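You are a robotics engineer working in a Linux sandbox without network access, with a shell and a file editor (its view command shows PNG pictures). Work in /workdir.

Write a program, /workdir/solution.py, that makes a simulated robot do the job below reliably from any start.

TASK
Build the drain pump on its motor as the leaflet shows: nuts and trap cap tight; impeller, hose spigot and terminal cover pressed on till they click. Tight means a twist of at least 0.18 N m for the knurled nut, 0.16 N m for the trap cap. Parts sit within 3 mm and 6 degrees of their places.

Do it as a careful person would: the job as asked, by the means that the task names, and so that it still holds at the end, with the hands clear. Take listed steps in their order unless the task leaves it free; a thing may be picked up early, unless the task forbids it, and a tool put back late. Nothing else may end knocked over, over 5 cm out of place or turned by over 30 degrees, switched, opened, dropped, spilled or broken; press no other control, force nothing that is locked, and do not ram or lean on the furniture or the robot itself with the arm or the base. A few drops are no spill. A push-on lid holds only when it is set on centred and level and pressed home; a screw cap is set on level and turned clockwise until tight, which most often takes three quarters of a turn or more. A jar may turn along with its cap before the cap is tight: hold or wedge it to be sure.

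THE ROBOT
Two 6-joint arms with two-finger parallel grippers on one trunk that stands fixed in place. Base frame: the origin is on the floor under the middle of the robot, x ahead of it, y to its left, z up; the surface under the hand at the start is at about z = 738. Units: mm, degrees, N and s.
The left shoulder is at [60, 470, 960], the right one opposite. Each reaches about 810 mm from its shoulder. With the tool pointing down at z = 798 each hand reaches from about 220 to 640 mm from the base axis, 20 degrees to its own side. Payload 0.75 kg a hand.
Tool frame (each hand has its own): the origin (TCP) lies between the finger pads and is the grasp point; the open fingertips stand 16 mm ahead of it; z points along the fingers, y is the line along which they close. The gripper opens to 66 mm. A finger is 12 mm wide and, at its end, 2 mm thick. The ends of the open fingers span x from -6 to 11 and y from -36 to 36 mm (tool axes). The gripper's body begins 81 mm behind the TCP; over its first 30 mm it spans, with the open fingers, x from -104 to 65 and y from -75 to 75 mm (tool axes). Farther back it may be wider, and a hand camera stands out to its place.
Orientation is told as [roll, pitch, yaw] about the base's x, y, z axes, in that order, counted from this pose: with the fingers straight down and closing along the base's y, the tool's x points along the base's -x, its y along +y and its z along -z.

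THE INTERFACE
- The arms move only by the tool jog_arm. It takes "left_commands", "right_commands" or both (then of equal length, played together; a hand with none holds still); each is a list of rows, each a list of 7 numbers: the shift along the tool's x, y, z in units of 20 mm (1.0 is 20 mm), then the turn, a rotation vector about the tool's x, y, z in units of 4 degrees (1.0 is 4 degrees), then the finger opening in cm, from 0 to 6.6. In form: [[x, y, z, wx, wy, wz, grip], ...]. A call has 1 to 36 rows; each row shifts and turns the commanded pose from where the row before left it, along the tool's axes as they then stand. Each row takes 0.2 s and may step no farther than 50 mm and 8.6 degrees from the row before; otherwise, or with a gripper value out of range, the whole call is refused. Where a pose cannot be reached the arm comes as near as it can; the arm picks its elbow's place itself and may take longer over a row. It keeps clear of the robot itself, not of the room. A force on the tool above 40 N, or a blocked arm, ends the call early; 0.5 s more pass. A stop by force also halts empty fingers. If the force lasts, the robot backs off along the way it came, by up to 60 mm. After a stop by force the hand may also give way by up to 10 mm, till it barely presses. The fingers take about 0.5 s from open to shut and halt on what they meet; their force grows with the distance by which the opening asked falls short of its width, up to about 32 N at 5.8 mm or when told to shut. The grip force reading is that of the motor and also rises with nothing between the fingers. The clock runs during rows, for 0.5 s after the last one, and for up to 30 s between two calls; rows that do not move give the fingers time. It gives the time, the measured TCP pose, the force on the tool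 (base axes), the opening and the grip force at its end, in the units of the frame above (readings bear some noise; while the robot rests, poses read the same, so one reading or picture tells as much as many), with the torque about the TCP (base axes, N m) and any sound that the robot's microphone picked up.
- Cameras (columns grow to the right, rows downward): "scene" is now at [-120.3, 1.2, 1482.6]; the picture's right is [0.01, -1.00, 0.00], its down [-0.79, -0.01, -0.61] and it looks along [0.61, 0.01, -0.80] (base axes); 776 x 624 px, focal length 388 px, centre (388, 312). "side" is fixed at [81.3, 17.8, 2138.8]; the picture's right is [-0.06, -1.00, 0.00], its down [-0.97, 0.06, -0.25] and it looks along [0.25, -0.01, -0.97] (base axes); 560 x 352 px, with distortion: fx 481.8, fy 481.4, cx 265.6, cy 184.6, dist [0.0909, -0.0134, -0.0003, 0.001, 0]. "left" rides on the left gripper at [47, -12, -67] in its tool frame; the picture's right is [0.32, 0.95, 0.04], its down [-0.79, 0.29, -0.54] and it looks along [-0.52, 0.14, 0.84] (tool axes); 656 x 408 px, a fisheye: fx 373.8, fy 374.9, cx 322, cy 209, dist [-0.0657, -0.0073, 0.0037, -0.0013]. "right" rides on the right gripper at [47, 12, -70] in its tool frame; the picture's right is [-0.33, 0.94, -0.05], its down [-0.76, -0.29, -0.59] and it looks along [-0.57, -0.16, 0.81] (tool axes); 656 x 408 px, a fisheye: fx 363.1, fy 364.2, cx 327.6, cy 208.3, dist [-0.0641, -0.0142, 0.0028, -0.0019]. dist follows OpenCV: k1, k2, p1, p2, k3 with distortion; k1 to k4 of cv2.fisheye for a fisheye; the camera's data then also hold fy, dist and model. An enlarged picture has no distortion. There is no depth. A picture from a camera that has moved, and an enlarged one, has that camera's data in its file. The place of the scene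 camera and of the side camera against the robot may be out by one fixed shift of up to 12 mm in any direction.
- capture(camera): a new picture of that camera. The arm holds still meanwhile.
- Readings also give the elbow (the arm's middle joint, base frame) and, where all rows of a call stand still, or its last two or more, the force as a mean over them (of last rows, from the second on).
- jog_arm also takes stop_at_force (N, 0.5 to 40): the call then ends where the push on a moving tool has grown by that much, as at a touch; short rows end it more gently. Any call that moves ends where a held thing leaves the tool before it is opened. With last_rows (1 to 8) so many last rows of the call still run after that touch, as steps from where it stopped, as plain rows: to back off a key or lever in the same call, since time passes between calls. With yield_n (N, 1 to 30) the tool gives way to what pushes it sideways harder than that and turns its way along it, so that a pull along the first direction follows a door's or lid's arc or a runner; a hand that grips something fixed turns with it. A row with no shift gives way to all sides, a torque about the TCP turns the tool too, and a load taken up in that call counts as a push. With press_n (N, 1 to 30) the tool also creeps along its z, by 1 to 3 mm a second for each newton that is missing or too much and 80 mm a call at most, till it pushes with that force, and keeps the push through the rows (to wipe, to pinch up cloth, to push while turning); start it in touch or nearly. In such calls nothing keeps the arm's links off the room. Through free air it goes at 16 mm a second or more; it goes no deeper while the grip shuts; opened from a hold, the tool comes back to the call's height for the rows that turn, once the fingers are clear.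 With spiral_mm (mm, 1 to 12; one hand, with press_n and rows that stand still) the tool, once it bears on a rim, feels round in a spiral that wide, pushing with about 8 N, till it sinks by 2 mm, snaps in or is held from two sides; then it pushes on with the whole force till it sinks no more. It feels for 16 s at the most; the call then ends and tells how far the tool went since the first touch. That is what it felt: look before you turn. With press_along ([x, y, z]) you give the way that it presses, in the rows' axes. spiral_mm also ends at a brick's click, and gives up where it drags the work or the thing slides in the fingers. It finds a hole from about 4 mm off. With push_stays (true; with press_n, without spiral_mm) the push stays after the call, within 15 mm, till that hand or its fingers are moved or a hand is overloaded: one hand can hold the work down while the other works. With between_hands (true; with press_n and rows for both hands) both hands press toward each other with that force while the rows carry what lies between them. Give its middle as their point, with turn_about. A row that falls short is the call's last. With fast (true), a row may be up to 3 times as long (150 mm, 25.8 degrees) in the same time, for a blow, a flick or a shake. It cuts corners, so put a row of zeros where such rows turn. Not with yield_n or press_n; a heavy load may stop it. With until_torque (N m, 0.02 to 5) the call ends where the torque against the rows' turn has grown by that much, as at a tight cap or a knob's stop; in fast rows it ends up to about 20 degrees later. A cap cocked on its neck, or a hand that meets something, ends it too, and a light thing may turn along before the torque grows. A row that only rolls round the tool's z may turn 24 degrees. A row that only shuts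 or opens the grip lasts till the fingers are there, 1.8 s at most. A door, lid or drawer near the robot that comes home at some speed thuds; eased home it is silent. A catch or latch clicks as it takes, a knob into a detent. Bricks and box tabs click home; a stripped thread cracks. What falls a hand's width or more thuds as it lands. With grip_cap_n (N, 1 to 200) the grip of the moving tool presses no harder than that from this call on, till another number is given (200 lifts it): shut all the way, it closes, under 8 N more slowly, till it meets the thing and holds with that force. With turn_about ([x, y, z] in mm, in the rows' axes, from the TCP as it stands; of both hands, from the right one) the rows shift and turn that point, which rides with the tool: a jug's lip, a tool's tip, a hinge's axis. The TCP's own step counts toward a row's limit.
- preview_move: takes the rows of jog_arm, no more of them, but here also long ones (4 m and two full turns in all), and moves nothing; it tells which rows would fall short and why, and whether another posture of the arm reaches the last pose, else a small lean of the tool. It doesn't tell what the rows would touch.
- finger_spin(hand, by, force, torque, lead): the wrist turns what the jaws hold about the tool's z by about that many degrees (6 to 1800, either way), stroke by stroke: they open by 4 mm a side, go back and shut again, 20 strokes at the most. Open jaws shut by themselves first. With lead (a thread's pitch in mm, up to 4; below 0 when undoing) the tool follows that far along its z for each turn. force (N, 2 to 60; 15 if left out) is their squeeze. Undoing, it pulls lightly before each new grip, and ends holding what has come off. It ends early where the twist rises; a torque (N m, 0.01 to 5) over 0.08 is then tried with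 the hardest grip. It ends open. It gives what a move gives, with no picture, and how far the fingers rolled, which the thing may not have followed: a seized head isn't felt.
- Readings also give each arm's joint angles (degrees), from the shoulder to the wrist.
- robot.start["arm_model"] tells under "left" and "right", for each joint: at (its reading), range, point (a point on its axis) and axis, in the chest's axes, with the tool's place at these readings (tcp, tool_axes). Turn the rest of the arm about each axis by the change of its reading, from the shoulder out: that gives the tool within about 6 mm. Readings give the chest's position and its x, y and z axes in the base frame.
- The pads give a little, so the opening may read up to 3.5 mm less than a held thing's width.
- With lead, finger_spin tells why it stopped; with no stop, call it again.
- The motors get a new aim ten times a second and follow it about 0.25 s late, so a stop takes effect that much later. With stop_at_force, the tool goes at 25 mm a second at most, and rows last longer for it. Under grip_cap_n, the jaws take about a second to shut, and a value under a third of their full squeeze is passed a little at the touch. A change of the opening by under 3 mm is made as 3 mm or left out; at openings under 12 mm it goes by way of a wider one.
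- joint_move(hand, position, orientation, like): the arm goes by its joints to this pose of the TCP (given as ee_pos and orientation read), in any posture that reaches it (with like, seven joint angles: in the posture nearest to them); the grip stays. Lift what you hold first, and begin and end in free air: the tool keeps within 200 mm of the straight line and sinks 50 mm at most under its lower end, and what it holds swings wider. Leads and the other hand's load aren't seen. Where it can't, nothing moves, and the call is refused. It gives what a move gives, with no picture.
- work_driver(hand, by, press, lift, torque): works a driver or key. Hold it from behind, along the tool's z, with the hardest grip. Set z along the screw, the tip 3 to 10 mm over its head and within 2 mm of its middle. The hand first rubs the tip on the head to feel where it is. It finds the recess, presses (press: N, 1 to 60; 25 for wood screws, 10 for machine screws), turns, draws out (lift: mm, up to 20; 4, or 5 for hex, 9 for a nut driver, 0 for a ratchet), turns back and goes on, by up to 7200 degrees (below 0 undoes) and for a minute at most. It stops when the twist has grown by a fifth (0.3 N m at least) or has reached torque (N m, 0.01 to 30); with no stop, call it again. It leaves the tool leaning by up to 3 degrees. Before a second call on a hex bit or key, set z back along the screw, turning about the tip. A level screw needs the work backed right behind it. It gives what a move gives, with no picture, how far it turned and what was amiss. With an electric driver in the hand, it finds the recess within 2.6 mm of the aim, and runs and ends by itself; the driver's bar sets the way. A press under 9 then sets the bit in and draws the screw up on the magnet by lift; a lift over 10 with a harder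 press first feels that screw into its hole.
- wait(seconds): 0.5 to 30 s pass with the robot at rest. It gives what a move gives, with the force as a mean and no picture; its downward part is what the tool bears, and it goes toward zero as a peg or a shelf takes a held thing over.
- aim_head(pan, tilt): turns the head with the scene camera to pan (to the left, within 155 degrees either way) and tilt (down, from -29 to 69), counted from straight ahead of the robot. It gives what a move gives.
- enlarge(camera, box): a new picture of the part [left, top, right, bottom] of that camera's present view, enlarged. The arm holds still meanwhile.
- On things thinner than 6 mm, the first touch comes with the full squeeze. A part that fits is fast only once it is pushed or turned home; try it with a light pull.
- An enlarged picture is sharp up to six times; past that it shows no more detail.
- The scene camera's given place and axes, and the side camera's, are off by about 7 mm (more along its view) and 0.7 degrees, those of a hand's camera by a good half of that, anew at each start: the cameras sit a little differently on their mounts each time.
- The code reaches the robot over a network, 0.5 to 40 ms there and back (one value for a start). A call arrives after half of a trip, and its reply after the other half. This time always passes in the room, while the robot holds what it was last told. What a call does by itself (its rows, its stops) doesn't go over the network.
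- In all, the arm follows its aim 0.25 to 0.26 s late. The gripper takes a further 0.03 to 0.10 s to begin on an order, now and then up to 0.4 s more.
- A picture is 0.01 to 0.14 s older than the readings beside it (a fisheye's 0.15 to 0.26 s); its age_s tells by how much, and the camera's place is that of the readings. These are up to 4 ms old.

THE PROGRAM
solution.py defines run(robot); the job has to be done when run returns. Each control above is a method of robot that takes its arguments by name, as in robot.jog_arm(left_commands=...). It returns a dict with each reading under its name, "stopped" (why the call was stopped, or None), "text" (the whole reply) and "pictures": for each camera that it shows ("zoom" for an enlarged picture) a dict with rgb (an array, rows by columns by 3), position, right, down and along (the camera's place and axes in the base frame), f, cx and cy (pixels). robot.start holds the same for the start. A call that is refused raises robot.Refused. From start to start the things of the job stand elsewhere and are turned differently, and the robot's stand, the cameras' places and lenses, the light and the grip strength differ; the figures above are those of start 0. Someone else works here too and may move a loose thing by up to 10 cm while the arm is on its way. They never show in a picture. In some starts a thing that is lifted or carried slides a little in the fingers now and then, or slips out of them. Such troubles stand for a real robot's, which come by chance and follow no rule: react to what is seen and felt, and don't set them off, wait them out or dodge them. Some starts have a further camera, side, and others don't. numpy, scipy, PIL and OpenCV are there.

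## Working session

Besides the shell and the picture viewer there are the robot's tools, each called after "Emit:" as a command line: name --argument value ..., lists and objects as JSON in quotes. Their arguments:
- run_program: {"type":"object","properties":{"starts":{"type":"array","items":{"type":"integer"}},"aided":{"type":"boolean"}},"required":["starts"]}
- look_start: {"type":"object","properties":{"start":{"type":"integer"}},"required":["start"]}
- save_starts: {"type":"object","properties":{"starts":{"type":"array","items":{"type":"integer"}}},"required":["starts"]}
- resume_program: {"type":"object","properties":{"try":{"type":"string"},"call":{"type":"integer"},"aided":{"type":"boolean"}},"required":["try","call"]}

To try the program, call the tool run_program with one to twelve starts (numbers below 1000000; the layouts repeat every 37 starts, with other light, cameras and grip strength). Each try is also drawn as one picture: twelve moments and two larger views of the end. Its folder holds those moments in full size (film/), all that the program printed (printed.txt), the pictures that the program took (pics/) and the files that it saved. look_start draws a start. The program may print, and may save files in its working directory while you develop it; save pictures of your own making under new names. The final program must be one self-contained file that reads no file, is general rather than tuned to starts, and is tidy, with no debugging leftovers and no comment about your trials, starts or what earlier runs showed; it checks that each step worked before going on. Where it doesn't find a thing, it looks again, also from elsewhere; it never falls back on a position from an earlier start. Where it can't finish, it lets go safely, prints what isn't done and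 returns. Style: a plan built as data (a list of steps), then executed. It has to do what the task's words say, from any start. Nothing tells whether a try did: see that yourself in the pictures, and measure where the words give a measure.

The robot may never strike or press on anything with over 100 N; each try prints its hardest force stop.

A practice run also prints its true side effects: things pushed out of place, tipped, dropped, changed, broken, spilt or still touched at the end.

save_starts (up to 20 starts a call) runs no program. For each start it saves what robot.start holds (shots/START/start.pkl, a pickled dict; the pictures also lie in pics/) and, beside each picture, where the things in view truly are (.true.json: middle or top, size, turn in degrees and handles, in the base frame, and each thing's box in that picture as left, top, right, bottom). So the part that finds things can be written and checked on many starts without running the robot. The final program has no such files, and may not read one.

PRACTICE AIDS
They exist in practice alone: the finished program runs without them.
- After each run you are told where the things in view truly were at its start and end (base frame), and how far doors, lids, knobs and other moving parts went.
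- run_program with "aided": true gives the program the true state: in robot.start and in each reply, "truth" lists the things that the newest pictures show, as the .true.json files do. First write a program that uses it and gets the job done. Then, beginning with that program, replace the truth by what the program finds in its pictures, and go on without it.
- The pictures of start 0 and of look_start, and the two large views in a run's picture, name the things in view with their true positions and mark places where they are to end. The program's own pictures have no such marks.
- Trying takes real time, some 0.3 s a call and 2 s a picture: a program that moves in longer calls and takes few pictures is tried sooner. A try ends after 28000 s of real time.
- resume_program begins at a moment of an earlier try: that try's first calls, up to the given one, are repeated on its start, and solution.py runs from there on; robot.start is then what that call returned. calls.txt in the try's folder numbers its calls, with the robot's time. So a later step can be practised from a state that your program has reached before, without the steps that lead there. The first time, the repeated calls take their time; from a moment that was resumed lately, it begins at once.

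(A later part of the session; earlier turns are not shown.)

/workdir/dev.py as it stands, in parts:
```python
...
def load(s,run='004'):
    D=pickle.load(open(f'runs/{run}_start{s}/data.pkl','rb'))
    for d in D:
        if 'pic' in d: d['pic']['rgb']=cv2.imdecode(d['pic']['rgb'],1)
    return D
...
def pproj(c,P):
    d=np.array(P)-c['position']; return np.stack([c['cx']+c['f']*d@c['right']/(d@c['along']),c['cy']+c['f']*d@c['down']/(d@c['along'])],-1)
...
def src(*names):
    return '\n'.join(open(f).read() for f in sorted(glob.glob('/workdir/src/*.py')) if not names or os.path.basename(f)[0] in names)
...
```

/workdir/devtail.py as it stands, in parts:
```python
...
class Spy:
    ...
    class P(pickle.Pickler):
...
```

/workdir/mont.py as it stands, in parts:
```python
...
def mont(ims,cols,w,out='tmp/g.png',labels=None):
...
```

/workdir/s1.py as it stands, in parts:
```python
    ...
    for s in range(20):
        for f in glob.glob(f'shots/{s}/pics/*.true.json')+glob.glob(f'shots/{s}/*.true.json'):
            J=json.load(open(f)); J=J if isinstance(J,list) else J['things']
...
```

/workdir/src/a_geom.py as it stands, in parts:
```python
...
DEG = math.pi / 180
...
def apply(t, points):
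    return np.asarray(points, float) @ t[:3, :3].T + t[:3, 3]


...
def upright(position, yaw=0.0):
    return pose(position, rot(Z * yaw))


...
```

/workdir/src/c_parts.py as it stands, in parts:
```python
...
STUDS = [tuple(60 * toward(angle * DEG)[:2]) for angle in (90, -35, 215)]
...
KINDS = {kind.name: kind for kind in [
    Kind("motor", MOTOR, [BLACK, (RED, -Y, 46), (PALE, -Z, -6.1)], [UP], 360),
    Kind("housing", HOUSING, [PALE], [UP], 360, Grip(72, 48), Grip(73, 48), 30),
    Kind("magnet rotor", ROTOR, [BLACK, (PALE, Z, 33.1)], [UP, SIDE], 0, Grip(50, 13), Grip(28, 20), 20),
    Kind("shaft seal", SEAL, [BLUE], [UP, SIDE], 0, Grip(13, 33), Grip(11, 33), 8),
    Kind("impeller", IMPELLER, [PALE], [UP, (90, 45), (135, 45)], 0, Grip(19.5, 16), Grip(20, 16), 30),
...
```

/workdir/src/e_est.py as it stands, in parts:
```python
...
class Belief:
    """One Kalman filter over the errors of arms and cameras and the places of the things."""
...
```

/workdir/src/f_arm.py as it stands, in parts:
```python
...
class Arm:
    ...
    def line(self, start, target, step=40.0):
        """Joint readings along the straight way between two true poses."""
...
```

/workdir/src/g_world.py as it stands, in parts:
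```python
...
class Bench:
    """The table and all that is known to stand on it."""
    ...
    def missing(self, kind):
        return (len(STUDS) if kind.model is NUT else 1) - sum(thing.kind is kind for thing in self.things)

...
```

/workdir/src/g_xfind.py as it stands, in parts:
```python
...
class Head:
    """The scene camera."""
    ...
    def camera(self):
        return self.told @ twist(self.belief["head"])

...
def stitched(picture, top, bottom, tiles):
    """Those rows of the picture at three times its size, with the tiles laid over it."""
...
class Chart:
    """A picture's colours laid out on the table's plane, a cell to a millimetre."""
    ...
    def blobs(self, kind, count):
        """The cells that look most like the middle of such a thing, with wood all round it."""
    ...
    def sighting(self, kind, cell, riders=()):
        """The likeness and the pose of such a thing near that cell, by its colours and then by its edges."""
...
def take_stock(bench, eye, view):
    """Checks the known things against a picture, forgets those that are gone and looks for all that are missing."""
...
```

```bash
cd /workdir && cat devtail.py exp3.py s3.py dev.py lg.sh ed.py mont.py; ls runs; df -h /workdir | tail -1; du -sh runs
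```

```text
import pickle,time,io,os,sys,types,traceback
np.set_printoptions(precision=2,suppress=True,linewidth=200)
DEV=types.SimpleNamespace(n=0,t=0,pic=0,file=None,truth=None,job=None)
def log(*a):
    if DEV.file is None: DEV.file=open('log.txt','w')
    print('%d %.0f'%(DEV.n,DEV.t),*[round(float(x),2) if isinstance(x,(float,np.floating)) else x for x in a],file=DEV.file,flush=True)
def show(view,thing,fit,others,seen,before):
    if not hasattr(view,'im'):
        DEV.pic+=1; view.no=DEV.pic; view.im=(255*(view.rgb[:,:,::-1]/255.)**.65).astype(np.uint8).copy()
        cv2.drawContours(view.im,cv2.findContours(1-view.free,cv2.RETR_LIST,cv2.CHAIN_APPROX_SIMPLE)[0],-1,(160,80,0),1)
    for p in view.samples(thing.kind.model,fit.pose,others,9)[0]: cv2.circle(view.im,(int(p[0]*16),int(p[1]*16)),14,(0,255,0) if seen else (0,0,255),-1,cv2.LINE_AA,4)
    os.makedirs('v',exist_ok=True); cv2.imwrite('v/%03d.jpg'%view.no,view.im)
    log('  see',view.no,thing.kind.name,'ok' if seen else 'NO',fit.support,fit.count,(untwist(inv(before)@fit.pose)*[1,1,1,57.3,57.3,57.3]).round(1))
class Spy:
    def __init__(s,r): s.r=r; s.start=r.start; s.Refused=r.Refused
    def __getattr__(s,k):
        def f(**kw):
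            o=getattr(s.r,k)(**kw); DEV.n+=1; DEV.t=o.get('t',DEV.t); DEV.truth=o.get('truth') or DEV.truth
            odd={k:v for k,v in o.items() if v and not k.startswith(('left','right','chest','head')) and k not in('t','text','pictures','truth')}
            if odd: log('   !',k,odd)
            if k=='finger_spin': log('   !',o['text'][:400].split('\nt:')[0])
            return o
        return f
SHARED={**{('kind',k):v for k,v in KINDS.items()},**{('model',k):v.model for k,v in KINDS.items()}}
def checkpoint(job,name):
    class P(pickle.Pickler):
        def persistent_id(s,o):
            if isinstance(o,Spy): return 'robot'
            if isinstance(o,type) and globals().get(o.__name__) is o: return ('class',o.__name__)
            if isinstance(o,(Kind,Model)): return next(k for k,v in SHARED.items() if v is o)
    os.makedirs('cp',exist_ok=True)
    with open('cp/%s.pkl'%name,'wb') as f: P(f).dump((DEV.n,DEV.pic,job))
    log('CHECKPOINT',name,'call',DEV.n)
def restore(robot,path):
    class U(pickle.Unpickler):
        def persistent_load(s,k): return robot if k=='robot' else globals()[k[1]] if k[0]=='class' else SHARED[k]
    DEV.n,DEV.pic,job=U(open(path,'rb')).load()
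    for a in job.arms:
        if not hasattr(a,'aim'): a.aimed(a.q+a.__dict__['lag'])
    return job
NAMES={'pump motor':'motor','pump housing':'housing'}
def truth_report(job,*names):
    T=job.robot.capture(camera='scene').get('truth')
    if not T: return
    m=[t for t in T if t['name']=='pump motor']
    if not m: return
    m=m[0]; s=m['size'][1]/185; M=upright([*m['centre'][:2],m['foot_top_z'][0]],m['yaw']*DEG)@pose([0,12.5*s,0])
    for t in T:
        c=apply(inv(M),t['centre'])/s
        if NAMES.get(t['name'],t['name']) in names and norm(c[:2])<140: log('  TRUTH',t['name'],c.round(1),'foot',((np.array(t.get('foot_top_z',[t.get('top_z')]))-M[2,3])/s).round(1),'tilt',t.get('tilt'),'yaw',t.get('yaw'),'motor',m['centre'],m['yaw'])
def survey_truth(job):
    b=job.bench; T=job.robot.capture(camera='scene')['truth']; m=[t for t in T if t['name']=='pump motor'][0]; s=m['size'][1]/185
    job.belief.reset('bench',[s,m['foot_top_z'][0]],[.004,1.5]); b.things=[]
    for t in T:
        n=NAMES.get(t['name'],t['name'])
        if n not in KINDS: continue
        th=Thing(KINDS[n],b); W=upright([*t['centre'][:2],b.top],t.get('yaw',0)*DEG)
        if n=='motor': W=W@pose([0,12.5*s,0]); job.motor=th
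        if n=='housing': W=W@pose([-5.8*s,-12.8*s,0])
        if n=='hose spigot': W=upright([*t['centre'][:2],b.top+16.5*s],SPIG*DEG)@pose([0,0,0],rot(Y*90*DEG))@pose([0,0,-26*s])
        b.rest(th,W,1.5,1 if n=='motor' else 3); b.things.append(th)
def guarded(f):
    def g(robot):
        try: f(robot)
        except Exception as e: log(traceback.format_exc(limit=-4)); print('EXC',repr(e)[:150])
    return g
SPIG=50
Arm.lag=property(lambda s:s.aim-s.q)
def trial(job,i):
    step=PLAN[i]
    held=[a for a in job.arms if job.load(a)]
    if held: arm=held[0]
    else:
        hold=job.fetch(step); arm=hold.arm
        job.insert(step,hold); checkpoint(job,'o%d'%i)
    th=job.load(arm); getattr(job,step.finish)(step,arm)
    job.let_go(step,arm,th)
    truth_report(job,step.part)
    checkpoint(job,i+1)
def run(robot):
    robot=Spy(robot)
    if CP:
        job=restore(robot,CP)
        if HOME:
            for a in job.arms: job.park(a); a.home(); a.trim[:]=0
    else:
        job=Job(robot)
        for a in job.arms: a.home(); job.parked.add(a)
        survey_truth(job)
        for a in job.arms: job.calibrate(a)
        checkpoint(job,0)
    for i in STEPS: trial(job,i)
HOME=False; SQ=7
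from dev import *
import time,sys
exec(src(*'abcdefg'))
def show(*a): pass
L=[];M=[]
for s in [int(a) for a in sys.argv[1:]] or (0,1,2,3,4,5,7,9):
    D=load(s); T={}
    for d in D:
        for t in d.get('truth') or []: T[t['name'],tuple(t['centre'])]=t
    T=list(T.values()); p=D[0]['pic']; t0=time.time()
    bot=int(pproj(p,(170,0,738))[1]); view=stitched(p,max(bot-315,0),bot,[d['pic'] for d in D if d['tag']=='tile'])
    B=Belief(); b=Bench(B); h=Head(None,B); h.told=view.told
    out=[]; SC={}
    def log(_,n,sc,*a): SC[len(b.things)-1]=sc
    ch=take_stock(b,h,view)
    for i,th in enumerate(b.things):
        e=min(norm((th.middle()-t['centre'])[:2]) for t in T if t['name'].replace('pump ','')==th.kind.name); t=math.acos(np.clip(th.pose()[2,2],-1,1))/DEG
        if e>30 or SC.get(i,2)<1.45 or abs(t-th.kind.postures[0][0])>5: out.append('%s %.2f e%.0f t%.0f'%(th.kind.name.split()[-1][:5],SC.get(i,0),e,t))
    out+=[k.name+' MISSING' for k in KINDS.values() if b.missing(k)]+['scale %.3f/%.3f'%(b.scale,tru(T,'pump motor')['size'][1]/185)]
    for k in KINDS.values():
        if b.missing(k):
            t=max([t for t in T if t['name'].replace('pump ','')==k.name],key=lambda t:min(norm(o.middle()-t['centre']) for o in b.things))
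            c=ch.cell(np.array(t['centre'])); print('   ',k.name,c,[(q-c,round(ch.sighting(k,q)[0],2)) for q in ch.blobs(k,30) if norm(q-c)<80],ch.sighting(k,c)[0])
            M.append(np.array([(90,130,160),(0,0,0),(235,235,235),(255,60,0),(0,170,0),(0,0,255),(0,240,255),(120,0,120)],np.uint8)[np.pad(ch.colours,100)[c[0]:c[0]+200,c[1]:c[1]+200]][::-1,::-1].copy())
    cl=ch.clutter()
    print(s,'%.1fs'%(time.time()-t0),len(cl),'; '.join(out))
    im=overlay(view,[(t.kind.model,b.nominal(inv(h.camera())@t.pose())) for t in b.things],1)
    for u in view.project(apply(inv(h.camera()),cl)): cv2.circle(im,(int(u[0]),int(u[1])),2,(0,0,255),-1)
    L.append(im)
mont(M,4,300) if M else mont(L,2,800)
import pickle,cv2,numpy as np,glob
from mont import mont
np.set_printoptions(precision=2,suppress=True,linewidth=170)
def load(s,run='004'):
    D=pickle.load(open(f'runs/{run}_start{s}/data.pkl','rb'))
    for d in D:
        if 'pic' in d: d['pic']['rgb']=cv2.imdecode(d['pic']['rgb'],1)
    return D
def bgr(p,g=1): 
    im=(p['rgb'] if isinstance(p,dict) else p)[:,:,::-1].copy()
    return (255*(im/255.)**g).astype(np.uint8) if g!=1 else im
def tru(T,n): return [t for t in T if t['name']==n][0]
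def pproj(c,P):
    d=np.array(P)-c['position']; return np.stack([c['cx']+c['f']*d@c['right']/(d@c['along']),c['cy']+c['f']*d@c['down']/(d@c['along'])],-1)
import os
def src(*names):
    return '\n'.join(open(f).read() for f in sorted(glob.glob('/workdir/src/*.py')) if not names or os.path.basename(f)[0] in names)
def overlay(view,items,g=0.6,k=1,crop=None,others=()):
    im=bgr(view.rgb,g)
    U=[view.samples(m,T,others,5/k)[0] for m,T in items]
    o=np.zeros(2)
    if crop and len(U[0]):
        lo=np.maximum(U[0].min(0)-crop,0).astype(int); hi=(U[0].max(0)+crop).astype(int); im=im[lo[1]:hi[1],lo[0]:hi[0]]; o=lo
    im=cv2.resize(im,None,fx=k,fy=k,interpolation=cv2.INTER_CUBIC)
    for uv,c in zip(U,[(0,255,0),(255,0,255),(0,255,255),(255,255,0)]*9):
        for p in (uv-o+0.5)*k-0.5: cv2.circle(im,(int(p[0]*16),int(p[1]*16)),12,c,-1,cv2.LINE_AA,4)
    return im
#!/bin/bash
# lg.sh run [from-call] [exclude regex]
awk -v n=${2:-0} '($1+0>=n || $1 !~ /^[0-9]+$/)' runs/$1*/log.txt | grep -v -E "${3:-see .* ok|held|CHECKPOINT o}" | cut -c1-200 | tr -s ' '
def sub(f,a,b):
    s=open(f).read(); assert s.count(a)==1,(f,a,s.count(a)); open(f,'w').write(s.replace(a,b))
import sys,cv2,numpy as np,glob
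def mont(ims,cols,w,out='tmp/g.png',labels=None):
    L=[]
    for i,im in enumerate(ims):
        if isinstance(im,str):
            lab=im.split('/')[-1]; im=cv2.imread(im)
        else: lab=labels[i] if labels else str(i)
        im=cv2.resize(im,(w,int(round(im.shape[0]*w/im.shape[1]))),interpolation=cv2.INTER_AREA if w<im.shape[1] else cv2.INTER_CUBIC)
        cv2.putText(im,lab,(2,12),0,0.45,(0,0,0),3);cv2.putText(im,lab,(2,12),0,0.45,(0,255,255),1)
        L.append(im)
    h=max(i.shape[0] for i in L)
    L=[np.pad(i,((0,h-i.shape[0]),(0,0),(0,0))) for i in L]
    while len(L)%cols: L.append(np.zeros_like(L[0]))
    cv2.imwrite(out,np.vstack([np.hstack(L[i:i+cols]) for i in range(0,len(L),cols)]))
if __name__=='__main__':
    mont(sys.argv[3:],int(sys.argv[1]),int(sys.argv[2]))
002_start0
003_start0
004_start0
004_start1
004_start2
004_start3
004_start4
004_start5
004_start7
004_start9
005_start2
006_start3
006_start9
007_start3
008_start9
009_start0
009_start3
010_start0
011_start0
012_start0
012_start1
013_start17
013_start2
014_start17
015_start17
016_start17
017_start17
018_start17
019_start17
020_start17
021_start0
021_start17
021_start2
022_start17
022_start2
023_start17
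023_start2
024_start0
024_start17
025_start17
026_start17
027_start17
028_start17
029_start17
030_start17
031_start17
032_start17
033_start17
034_start17
035_start17
036_start17
037_start17
/dev/vda        252G  2.4G   79G   3% /
825M	runs
```

View /workdir/start0/pics/000_scene.png

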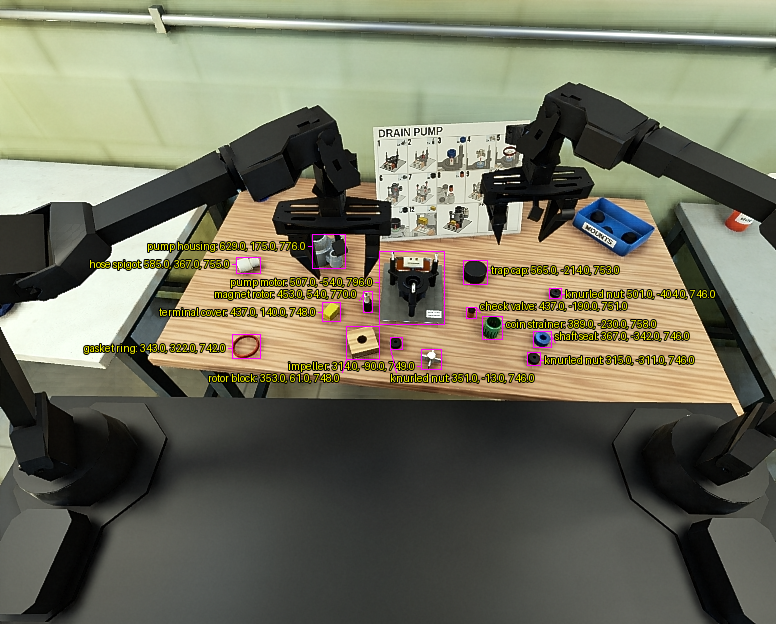

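```bash
cd /workdir && time python s3.py; ./lg.sh 037 | tail -60
```

```text
    magnet rotor [329 836] [(array([-5,  5]), 1.59)] 1.5827848315238953
0 14.9s 2095 spigo 1.42 e8 t90; magnet rotor MISSING; scale 1.026/1.016
    housing [ 419 1002] [] 1.5017653703689575
1 12.7s 2623 block 1.32 e13 t90; housing MISSING; scale 0.976/0.957
    knurled nut [ 87 486] [(array([-3,  2]), 1.69)] 1.6857289671897888
2 12.6s 2380 cover 1.50 e7 t90; spigo 1.42 e5 t90; housi 1.41 e13 t0; impel 1.37 e5 t0; block 1.34 e4 t0; knurled nut MISSING; scale 1.090/1.081
3 13.0s 3036 housi 1.44 e14 t0; block 1.36 e3 t0; scale 1.075/1.059
4 14.7s 2443 block 1.36 e9 t0; impel 1.18 e10 t0; scale 0.988/0.984
5 13.3s 2649 housi 1.44 e24 t0; block 1.42 e10 t0; impel 1.39 e10 t0; scale 1.045/1.032
7 14.2s 2548 scale 1.011/0.995
9 15.5s 2432 block 1.42 e12 t0; scale 0.941/0.941
736 1017 settle 2 [ 0.66 0.15 -0.8 ] [ 0.02 -0.02 -0.03 -0.07 -0. 0.13]
737 1019 at [ 0.68 0.33 -0.65]
738 1021 width 37.4 37.9 10.2
743 1029 settle 0 [-0.85 -0.33 0.44] [ 0.01 -0.01 -0.01 -0.03 -0. 0.05]
749 1036 settle 3 [ 0.41 -0.12 1.01] [ 0.05 0.31 -0.7 -0.09 0.28 0.21]
750 1040 lowered [-0.46 -1.36 6.46] 0.51
756 1047 seated [ 0.21 -0.85 4.59] [ 0.75 -0.5 ]
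756 1047 seated [-1.32 -0.84 0.41] [ 0.3 -0.18]
757 1047 TRUTH coin strainer [ 0. -1.7 121.7] foot [102.2 142.2] tilt 0 yaw -155.0 motor [293.0, 33.0, 808.0] 175.0
757 1047 CHECKPOINT 11 call 757
757 1047 pick trap cap right (0, 0, Grip(height=16, width=56, wall=0))
762 1055 settle 1 [ 0.64 0.22 -0.46] [ 0.05 -0.01 -0.07 -0.1 0.05 0.12]
763 1057 at [-0.1 0.17 0.34]
764 1058 width 56.3 57.33 22.6
769 1067 settle 1 [ 0.6 -0.87 0.24] [ 0.12 -0.04 0.14 -0.09 -0.1 0.29]
781 1085 settle 8 [-0.63 -0.67 3.79] [ 0.09 -0.24 -0.08 -0.08 -0.11 0.29]
782 1087 lowered [-0.61 -0.13 6.87] 3.01
783 1088 lowered [-0.73 -0.2 6.77] 2.92
784 1089 lowered [-0.62 -0.2 6.38] 2.53
786 1090 twist 52.75 0.07 [ 0.63 0.33 21.07]
799 1100 regrip [-0.24 -0.15 6.05] [0.09 0.17] [-0.58 -1.78 2.26]
802 1105 regrip [-0.3 0.01 5.83] [0.03 0.18] [-0.44 -1.82 2.25]
803 1106 settle 0 [-0.02 0.33 1.77] [ 0.09 -0.24 -0.08 -0.08 -0.11 0.29]
813 1115 twist -49.07 0.07 [ 0.23 1.66 23.99]
833 1129 regrip [-0.32 -0.13 2.27] [-0.07 0.04] [-0.49 -1.08 -3.84]
836 1134 regrip [-0.36 -0.02 2.15] [-0.15 0.13] [-1.26 -1.06 -4.8 ]
839 1139 settle 2 [0.33 0.79 2.51] [ 0.12 -0.11 0.21 -0.18 -0.16 0.26]
853 1151 twist 7.36 0.27 [-0.14 0.61 17.65]
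854 1151 twist 10.87 0.28 [-0.14 0.63 17.66]
860 1158 seated [-0.13 -0.02 0.83] [-1.97 -0.61]
860 1158 seated [-0.13 -0.15 0.1 ] [-0.4 -0.37]
861 1158 TRUTH trap cap [ -0.5 -0.8 132.4] foot [117.8 147. ] tilt 0 yaw 135.0 motor [292.0, 29.0, 808.0] 173.0
861 1158 CHECKPOINT 12 call 861
861 1158 hop terminal cover [ 559. -148. 759.68] [430. 52. 749.45] [0. 0. 1.] (52, 90, Grip(height=12, width=22, wall=0))
861 1158 pick terminal cover right (52, 180, Grip(height=12, width=22, wall=0))
867 1170 settle 2 [ 1.2 0.11 -0.47] [ 0.02 -0.03 -0.1 -0.13 0.06 0.09]
868 1172 at [ 0.77 -0.04 0.64]
869 1173 width 21.8 22.52 22.5
874 1180 settle 1 [-1.1 -0.74 -2.73] [ 0. -0.06 -0.1 -0.1 0.04 0.13]
878 1185 hop terminal cover [431.4 53.48 759.68] [430. 184. 749.3] [0. 0. 1.] (0, 315, Grip(height=12, width=22, wall=0))
878 1185 pick terminal cover left (0, 90, Grip(height=12, width=22, wall=0))
884 1199 settle 1 [-0.15 -0.15 -0.43] [ 0.04 -0.03 0.03 -0.04 0.08 0. ]
885 1200 at [-0. 0.69 -0.22]
886 1202 width 36.1 36.85 22.9
891 1209 settle 1 [-0.51 0.21 -1.28] [ 0.04 -0.05 0. -0.06 0.05 -0.01]
895 1214 pick terminal cover left (20, 90, Grip(height=14, width=22, wall=0))
900 1220 settle 1 [-0.84 -0.42 -0.23] [ 0.03 -0.02 -0.02 0.05 0.02 -0.11]
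901 1221 at [ 0.26 -0.37 0.34]
902 1223 width 36.3 36.85 22.3
907 1230 settle 1 [ 0.06 -0.32 -0.56] [ 0.12 -0.05 0.06 -0.34 -0.03 0.25]
911 1235 settle 1 [0.28 0.02 0.15] [ 0.11 -0.06 0.08 -0.34 -0.06 0.23]
912 1236 lowered [-0.58 0.48 1.87] 0.52
913 1237 push 4 [-0.42 0.38 1.35] [1.2, -3.1, 10.4]
914 1238 push 7 [0.44 0.17 1.01] [-3.4, -1.8, 13.5]
915 1239 ! jog_arm {'heard': 'snap'}
915 1239 push 10 [0.06 0.11 0.35] [2.6, -11.3, 18.8]
921 1245 seated [-0.1 0.53 0.64] [-0.24 0.7 ]
921 1245 seated [-0.1 0.81 0.1 ] [-0.11 0.42]
922 1245 TRUTH terminal cover [ 0.5 -72.3 56.5] foot [46.7 66.2] tilt 0 yaw 172.0 motor [292.0, 29.0, 808.0] 173.0
922 1245 CHECKPOINT 13 call 922
real	1m52.360s
user	2m24.507s
sys	0m0.332s
```

```bash
cd /workdir && cat exp.py | head -70; echo ------; cat exp2.py | head -60; echo -----; for r in 005_start2 006_start3 006_start9 007_start3 008_start9; do echo == $r; head -c 1500 runs/$r/printed.txt; done
```

```text
import pickle,time
def run(robot):
    np.set_printoptions(precision=2,suppress=True,linewidth=170)
    log=open('log.txt','w'); D=[]
    def P(*a): print(*a,file=log,flush=True)
    B=Belief(); A={s:Arm(robot,B,s) for s in('left','right')}
    def jm(a,T):
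        q=a.joints_for(T)
        if q is None: return False
        F=forward(q,a.shoulder)
        try: a.read(robot.joint_move(hand=a.side,position=F[:3,3].tolist(),orientation=Rotation.from_matrix(F[:3,:3]@FINGERS_DOWN).as_euler('xyz',degrees=True).tolist()))
        except robot.Refused as e: P('refused',e); return False
        a.read(robot.wait(seconds=.5)); a.lag=q-a.q; return True
    def down(p,yaw,lean=0): return pose(p,rot(Z*yaw)@rot(-Y*lean)@FINGERS_DOWN)
    for a in A.values(): jm(a,down([280,500*a.sign,1060],0))
    T=robot.capture(camera='scene')['truth']; m=[t for t in T if t['name']=='pump motor'][0]; sc=m['size'][1]/185
    M=upright([*m['centre'][:2],m['foot_top_z'][0]],m['yaw']*DEG)@pose([0,12.5*sc,0])
    B.reset('w',[sc,*M[:3,3],m['yaw']*DEG],[.002,.3,.3,.3,.3*DEG])
    def keep(tag,a,v,**k): D.append(dict(tag=tag,pic=dict(rgb=cv2.imencode('.jpg',v.rgb,[1,97])[1],f=v.f,cx=v.centre[0]+.5,cy=v.centre[1]+.5,position=v.told[:3,3],right=v.told[:3,0],down=v.told[:3,1],along=v.told[:3,2]),cam=a.camera(),mount=a.mount(),w=B['w'].copy(),width=a.width,**k))
    for a in A.values():
        def pred():
            w=B['w']; W=inv(a.camera())@upright(w[1:4],w[4]); W[:3,3]/=w[0]; return W
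        az=heading(M[:3,3]-a.shoulder)
        for dy,back,h,lean in((0,110,200,10),(-60,90,190,10),(60,90,220,15),(0,160,150,25),(140,40,200,20),(-140,40,200,20)):
            Tt=turned(down(M[:3,3]-back*toward(az)+Z*h,az+dy*DEG),-toward(az+90*DEG)*lean*DEG,M[:3,3]-back*toward(az)+Z*h)
            if not jm(a,Tt): continue
            v=a.look(apply(inv(a.tool()),M[:3,3]+Z*50),30); keys=a.keys+['w']; W=pred()
            f=v.find(MOTOR,W,B.spread(pred,keys)*1.5); f=v.find(MOTOR,f.pose,spread_about(np.eye(4),3,1.5))
            P(a.side,round(f.support,2),f.count,untwist(inv(W)@f.pose)*[1,1,1,57,57,57],B.update(pred,keys,f,60))
        for t in T:
            c=np.array(t['centre'])
            if c[1]*a.sign<0 or t['name'] in('pump motor','leaflet'): continue
            az=heading(c-a.shoulder); far=norm((c-a.shoulder)[:2])>560; top=t.get('top_z') or t['foot_top_z'][1]
            for dy,back,h,lean in ((0,0,50,0),(70,30,50,10),(-70,50,55,25)) if not far else ((0,50,60,15),(20,60,55,25)):
                p=np.r_[c[:2],max(top+h,M[2,3]+105)]-back*toward(az+dy*DEG)
                if p[0]<290 and lean: p[2]+=60
                if not jm(a,down(p+Z*90,az+dy*DEG,lean*DEG)): continue
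                a.move(down(p,az+dy*DEG,lean*DEG))
                keep(t['name'],a,a.look(apply(inv(a.tool()),c),30 if 'hous' in t['name'] else 15),truth=t)
                a.move(down(p+Z*90,az+dy*DEG,lean*DEG),30)
        jm(a,down([400,100*a.sign,980],-45*DEG*a.sign))
        for w in (66,40,20):
            a.follow([a.q],opening=w); keep('fingers',a,a.look([0,0,-10],38))
        rng=np.random.default_rng(1)
        if a.side=='right':
          for i in range(8):
            G=down([400+rng.uniform(-30,30),100*a.sign+rng.uniform(-30,30),930],-45*DEG*a.sign+rng.uniform(-1,1))
            def err(G): e=a.tool(); return np.r_[(e[:3,3]-G[:3,3])@rot(Z*a.q[0]),norm(rotvec(inv(G)@e))/DEG].round(1)
            a.move(shifted(G,[5,5,40])); o=[]
            for k in range(4): a.move(G); o.append(err(G))
            for k in range(1,3): a.move(shifted(G,-Z*6*k),2); o.append(err(shifted(G,-Z*6*k)))
            P(*o)
          for yaw in (90,):
            G=turned(down([330,-80,1030],yaw*DEG),Y*45*DEG,np.array([330,-80,1030]))
            if jm(a,G):
                robot.aim_head(pan=0,tilt=40); keep('side',a,View(robot.enlarge(camera='scene',box=[330,190,570,400])['pictures']['zoom']),tool=a.tool())
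        jm(a,down([280,500*a.sign,1060],0))
    pickle.dump(D,open('data.pkl','wb'))
------
def run(robot):
    np.set_printoptions(precision=1,suppress=True,linewidth=200,sign=' ',floatmode='fixed')
    log=open('log.txt','w')
    def P(*a): print(*a,file=log,flush=True)
    B=Belief(); a=Arm(robot,B,'right')
    def down(p,yaw,lean=0): return pose(p,rot(Z*yaw)@rot(-Y*lean)@FINGERS_DOWN)
    a.move(down([400,-300,1000],0),30)
    for S,K in (((1,1,.6,.3,.1,0),1),((1,1,.66,.33,0),-1)):
      a.S,a.K=S,K; rng=np.random.default_rng(1)
      for i in range(7):
        G=down([480+rng.uniform(-60,60),-230+rng.uniform(-30,30),850],30*DEG+rng.uniform(-1,1))
        def err(G): e=a.tool(); return np.r_[(apply(e,Z*20)-apply(G,Z*20))@rot(Z*a.q[0]),norm(rotvec(inv(G)@e))/DEG]
        a.move(shifted(G,[0,0,70]),30)
        a.move(G); o=[err(G)]
        for k in range(4): a.run_up(a.joints_for(G)); o.append(err(G))
        o.append('|')
        for h in (3,10):
            a.move(shifted(a.tool(),-Z*h),3); o.append(err(G))
        P(*o)
      P(a.trim/DEG*10)
-----
== 005_start2
[350.2, -44.1, 805.5] [3.1, 3.6, 7.0] None
[350.3, -44.2, 805.3] [1.1, -2.3, 8.7] None
[350.3, -44.3, 805.4] [2.2, -5.0, 9.7] None
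[350.3, -44.4, 805.4] [3.9, -5.0, 12.6] None
[350.3, -44.4, 805.4] [1.4, -10.1, 12.4] None
[350.2, -44.4, 805.5] [-0.3, -18.0, 9.6] None
[350.2, -44.4, 805.6] [-0.2, -19.0, 10.7] None
[350.1, -44.4, 805.7] [1.6, -20.1, 10.6] None
[341.4, -38.7, 805.7] [-2.5, -15.8, 6.9] None
[340.2, -38.2, 805.8] [0.1, -18.1, 7.9] None
[340.0, -38.1, 805.8] [0.6, -21.6, 9.9] None
[337.5, -35.7, 806.1] [3.0, -19.3, 10.5] None
[335.1, -33.5, 806.4] [0.8, -21.1, 9.8] None
[327.7, -28.4, 806.6] [-1.2, -22.8, 7.7] None
[323.8, -25.4, 807.4] [-0.6, -22.2, 10.0] None
[320.4, -22.5, 807.6] [3.3, -22.9, 11.6] None
[314.4, -17.8, 808.3] [3.8, -19.4, 11.8] None
[310.0, -14.1, 809.5] [3.4, -21.7, 11.2] None
[306.4, -10.7, 810.1] [4.6, -21.4, 11.4] None
[278.1, 0.3, 896.8] [-0.3, -2.2, -6.7] None
== 006_start3
Traceback (most recent call last):
  File "solution.py", line 139, in run
    qc=qc+s*DEG*np.array([1,1,-1,1,1,1]); go([qc],s)
                                          ~~^^^^^^^^
  File "solution.py", line 137, in go
    r=robot.jog_arm(right_commands=rows); log.append((tag,q.copy(),rd(r),r['right_wrist_force'],r['right_torque']))
Refused: row 1 steps farther than a row can; nothing moved
== 006_start9
Traceback (most recent call last):
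  File "solution.py", line 139, in run
    qc=qc+s*DEG*np.array([1,1,-1,1,1,1]); go([qc],s)
                                          ~~^^^^^^^^
  File "solution.py", line 137, in go
    r=robot.jog_arm(right_commands=rows); log.append((tag,q.copy(),rd(r),r['right_wrist_force'],r['right_torque']))
Refused: row 1 steps farther than a row can; nothing moved
== 007_start3
== 008_start9
```

```bash
cd /workdir && cat > lay.py <<'E'
from dev import *
import json
exec(src(*'abcd'))
def truth(s):
    T={}
    for f in glob.glob(f'shots/{s}/pics/*.true.json'):
        J=json.load(open(f))
        for t in (J if isinstance(J,list) else J['things']): T[t['name'],tuple(t.get('centre') or t.get('top'))]=t
    return list(T.values())
if __name__=='__main__':
  L=[]
  for s in range(20):
    im=np.full((330,640,3),255,np.uint8); P=lambda p:(int(320-p[1]/2),int(415-p[0]/2))
    for sg in(1,-1): cv2.circle(im,P((60,470*sg)),280,(200,200,200),1)
    cv2.line(im,P((181,700)),P((181,-700)),(0,0,0))
    for t in truth(s):
        c=t.get('centre'); n=t['name']; z=t['size']
        col=(0,0,255) if 'motor' in n else (0,140,255) if 'block' in n else (255,0,0) if n.replace('pump ','') in KINDS else (0,160,0)
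        W=upright([*c[:2],0],t.get('yaw',0)*DEG)
        cv2.polylines(im,[np.array([P(apply(W,(a*z[0]/2,b*z[1]/2,0))) for a,b in((1,1),(1,-1),(-1,-1),(-1,1))])],True,col,2)
        if 'motor' in n:
            for st in STUDS: cv2.circle(im,P(apply(W,(st[0],st[1]+12.5,0))),4,col,-1)
    L.append(im)
  mont(L,4,400)
E
python lay.py
```

```text
Traceback (most recent call last):
  File "/workdir/lay.py", line 17, in <module>
    c=t.get('centre'); n=t['name']; z=t['size']
                                      ~^^^^^^^^
KeyError: 'size'
```

```bash
cd /workdir && python -c "
from lay import *
for t in truth(0): print({k:v for k,v in t.items() if k!='box'})
"
```

```text
{'name': 'pump motor', 'centre': [507.0, -54.0, 796.0], 'size': [152.0, 188.0, 117.0], 'yaw': 87.0, 'tilt': 0, 'foot_top_z': [738.0, 855.0]}
{'name': 'magnet rotor', 'centre': [453.0, 54.0, 770.0], 'size': [20.0, 20.0, 65.0], 'yaw': 55.0, 'tilt': 0, 'foot_top_z': [738.0, 803.0]}
{'name': 'shaft seal', 'centre': [367.0, -342.0, 746.0], 'corners': [[381.0, -350.0, 738.0], [375.0, -328.0, 738.0], [353.0, -334.0, 738.0], [359.0, -355.0, 738.0]], 'top_z': 753.0}
{'name': 'gasket ring', 'centre': [343.0, 322.0, 742.0], 'corners': [[369.0, 308.0, 738.0], [357.0, 347.0, 738.0], [318.0, 336.0, 738.0], [329.0, 296.0, 738.0]], 'top_z': 746.0}
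{'name': 'pump housing', 'centre': [629.0, 175.0, 776.0], 'size': [133.0, 117.0, 77.0], 'yaw': -157.0, 'tilt': 0, 'foot_top_z': [738.0, 815.0]}
{'name': 'check valve', 'centre': [437.0, -190.0, 751.0], 'size': [18.0, 18.0, 26.0], 'yaw': 127.0, 'tilt': 0, 'foot_top_z': [738.0, 764.0]}
{'name': 'coin strainer', 'centre': [389.0, -230.0, 758.0], 'size': [38.0, 38.0, 41.0], 'yaw': 20.0, 'tilt': 0, 'foot_top_z': [738.0, 778.0]}
{'name': 'impeller', 'centre': [314.0, -90.0, 749.0], 'size': [45.0, 45.0, 22.0], 'yaw': 75.0, 'tilt': 0, 'foot_top_z': [738.0, 760.0]}
{'name': 'knurled nut', 'centre': [501.0, -404.0, 746.0], 'size': [25.0, 25.0, 16.0], 'yaw': -140.0, 'tilt': 0, 'foot_top_z': [738.0, 754.0]}
{'name': 'knurled nut', 'centre': [351.0, -13.0, 746.0], 'size': [25.0, 25.0, 16.0], 'yaw': 32.0, 'tilt': 0, 'foot_top_z': [738.0, 754.0]}
{'name': 'knurled nut', 'centre': [315.0, -311.0, 746.0], 'size': [25.0, 25.0, 16.0], 'yaw': -152.0, 'tilt': 0, 'foot_top_z': [738.0, 754.0]}
{'name': 'hose spigot', 'centre': [585.0, 367.0, 755.0], 'size': [33.0, 33.0, 53.0], 'yaw': -65.0, 'tilt': 90, 'foot_top_z': [738.0, 771.0]}
{'name': 'trap cap', 'centre': [565.0, -214.0, 753.0], 'size': [57.0, 57.0, 29.0], 'yaw': -40.0, 'tilt': 0, 'foot_top_z': [738.0, 767.0]}
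{'name': 'terminal cover', 'centre': [437.0, 140.0, 748.0], 'size': [37.0, 23.0, 20.0], 'yaw': -31.0, 'tilt': 0, 'foot_top_z': [738.0, 758.0]}
{'name': 'rotor block', 'centre': [353.0, 61.0, 748.0], 'size': [61.0, 61.0, 20.0], 'yaw': -73.0, 'tilt': 0, 'foot_top_z': [738.0, 758.0]}
```

```bash
cd /workdir && sed -i "s/z=t\['size'\]/z=t.get('size') or [2*KINDS[n].model.radius]*2/" lay.py && python lay.py
```

```text
(no output)
```

View /workdir/tmp/g.png

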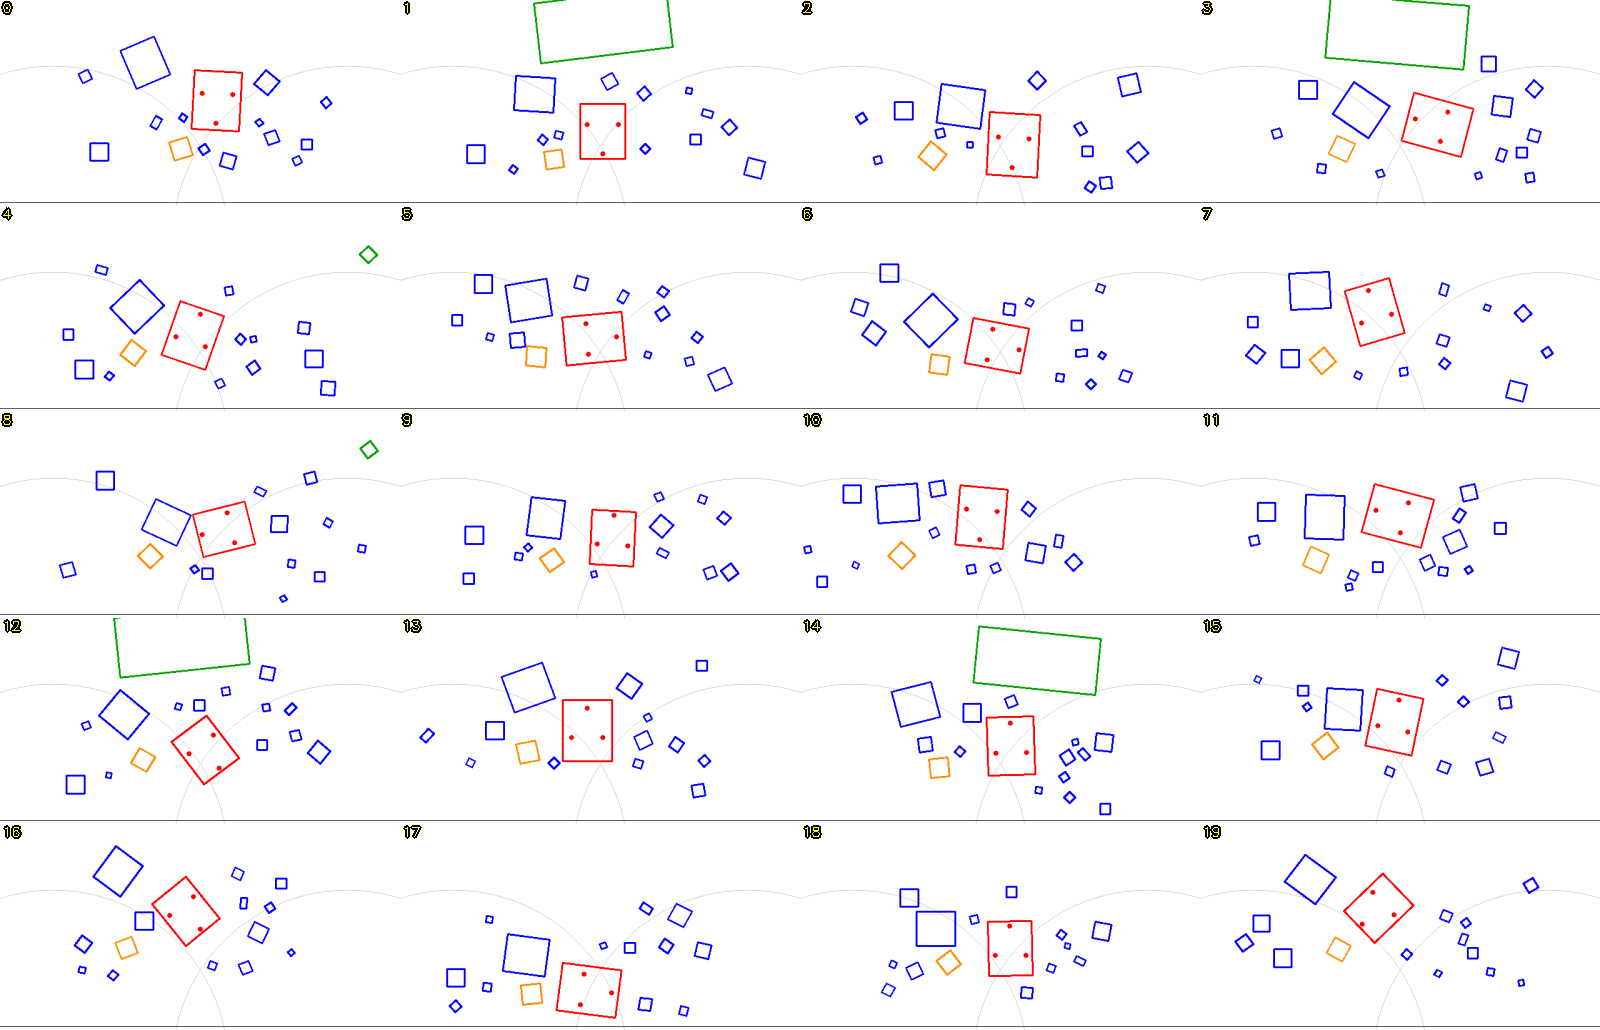

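```bash
cd /workdir && cat > s4.py <<'E'
from dev import *
import time,sys
exec(src(*'abcdefg'))
def show(*a): pass
def log(*a): print(*a)
M=[]
for s in [int(a) for a in sys.argv[1:]]:
    D=load(s); p=D[0]['pic']
    bot=int(pproj(p,(170,0,738))[1]); view=stitched(p,max(bot-315,0),bot,[d['pic'] for d in D if d['tag']=='tile'])
    B=Belief(); b=Bench(B); h=Head(None,B); h.told=view.told
    if len(sys.argv)<5:
        ch=take_stock(b,h,view)
        for k in KINDS.values():
            if b.missing(k): print(k.name,[(tuple(q+ch.CORNER),round(ch.sighting(k,q)[0],2)) for q in ch.blobs(k,30)])
    else: ch=Chart(b,view,h.camera())
    M.append(np.array([(90,130,160),(0,0,0),(235,235,235),(255,60,0),(0,170,0),(0,0,255),(0,240,255),(120,0,120)],np.uint8)[ch.colours][::-1,::-1].copy())
mont(M,2,700)
E
python s4.py 0 2 | grep -v found | sed 's/np.int64//g'; python s4.py 0 1 2 3 4 5 7 9
```

```text
magnet rotor [(((657), (-780)), 0.0), (((929), (426)), 0.0), (((478), (-748)), 0.71), (((526), (552)), 0.82), (((474), (61)), 1.59), (((755), (-339)), 0.0), (((905), (420)), 0.0), (((568), (-751)), 0.0), (((262), (502)), 0.0), (((728), (7)), 0.0), (((726), (-780)), 0.0), (((827), (519)), 0.0), (((252), (356)), 0.0), (((909), (-647)), 0.0), (((929), (-385)), 0.0), (((745), (-148)), 0.0), (((890), (515)), 0.0), (((923), (518)), 0.0), (((580), (369)), 0.0), (((249), (93)), 0.65), (((655), (-634)), 0.0), (((898), (-740)), 0.0), (((394), (-730)), 0.0), (((768), (-525)), 0.0), (((462), (528)), 0.0), (((866), (33)), 0.0), (((880), (28)), 0.0), (((260), (576)), 0.0), (((766), (-743)), 0.0)]
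knurled nut [(((929), (319)), 0.0), (((929), (231)), 0.68), (((929), (280)), 0.0), (((929), (268)), 0.0), (((728), (578)), 1.12), (((483), (603)), 0.7), (((929), (112)), 0.0), (((482), (610)), 0.7), (((234), (-292)), 1.69), (((680), (612)), 0.0), (((849), (-674)), 0.0), (((524), (-697)), 0.58), (((702), (-436)), 0.0), (((759), (394)), 0.0), (((785), (381)), 0.0), (((927), (382)), 0.0), (((625), (-566)), 0.0), (((636), (-289)), 0.0), (((642), (-225)), 0.0), (((882), (-421)), 0.0)]
```

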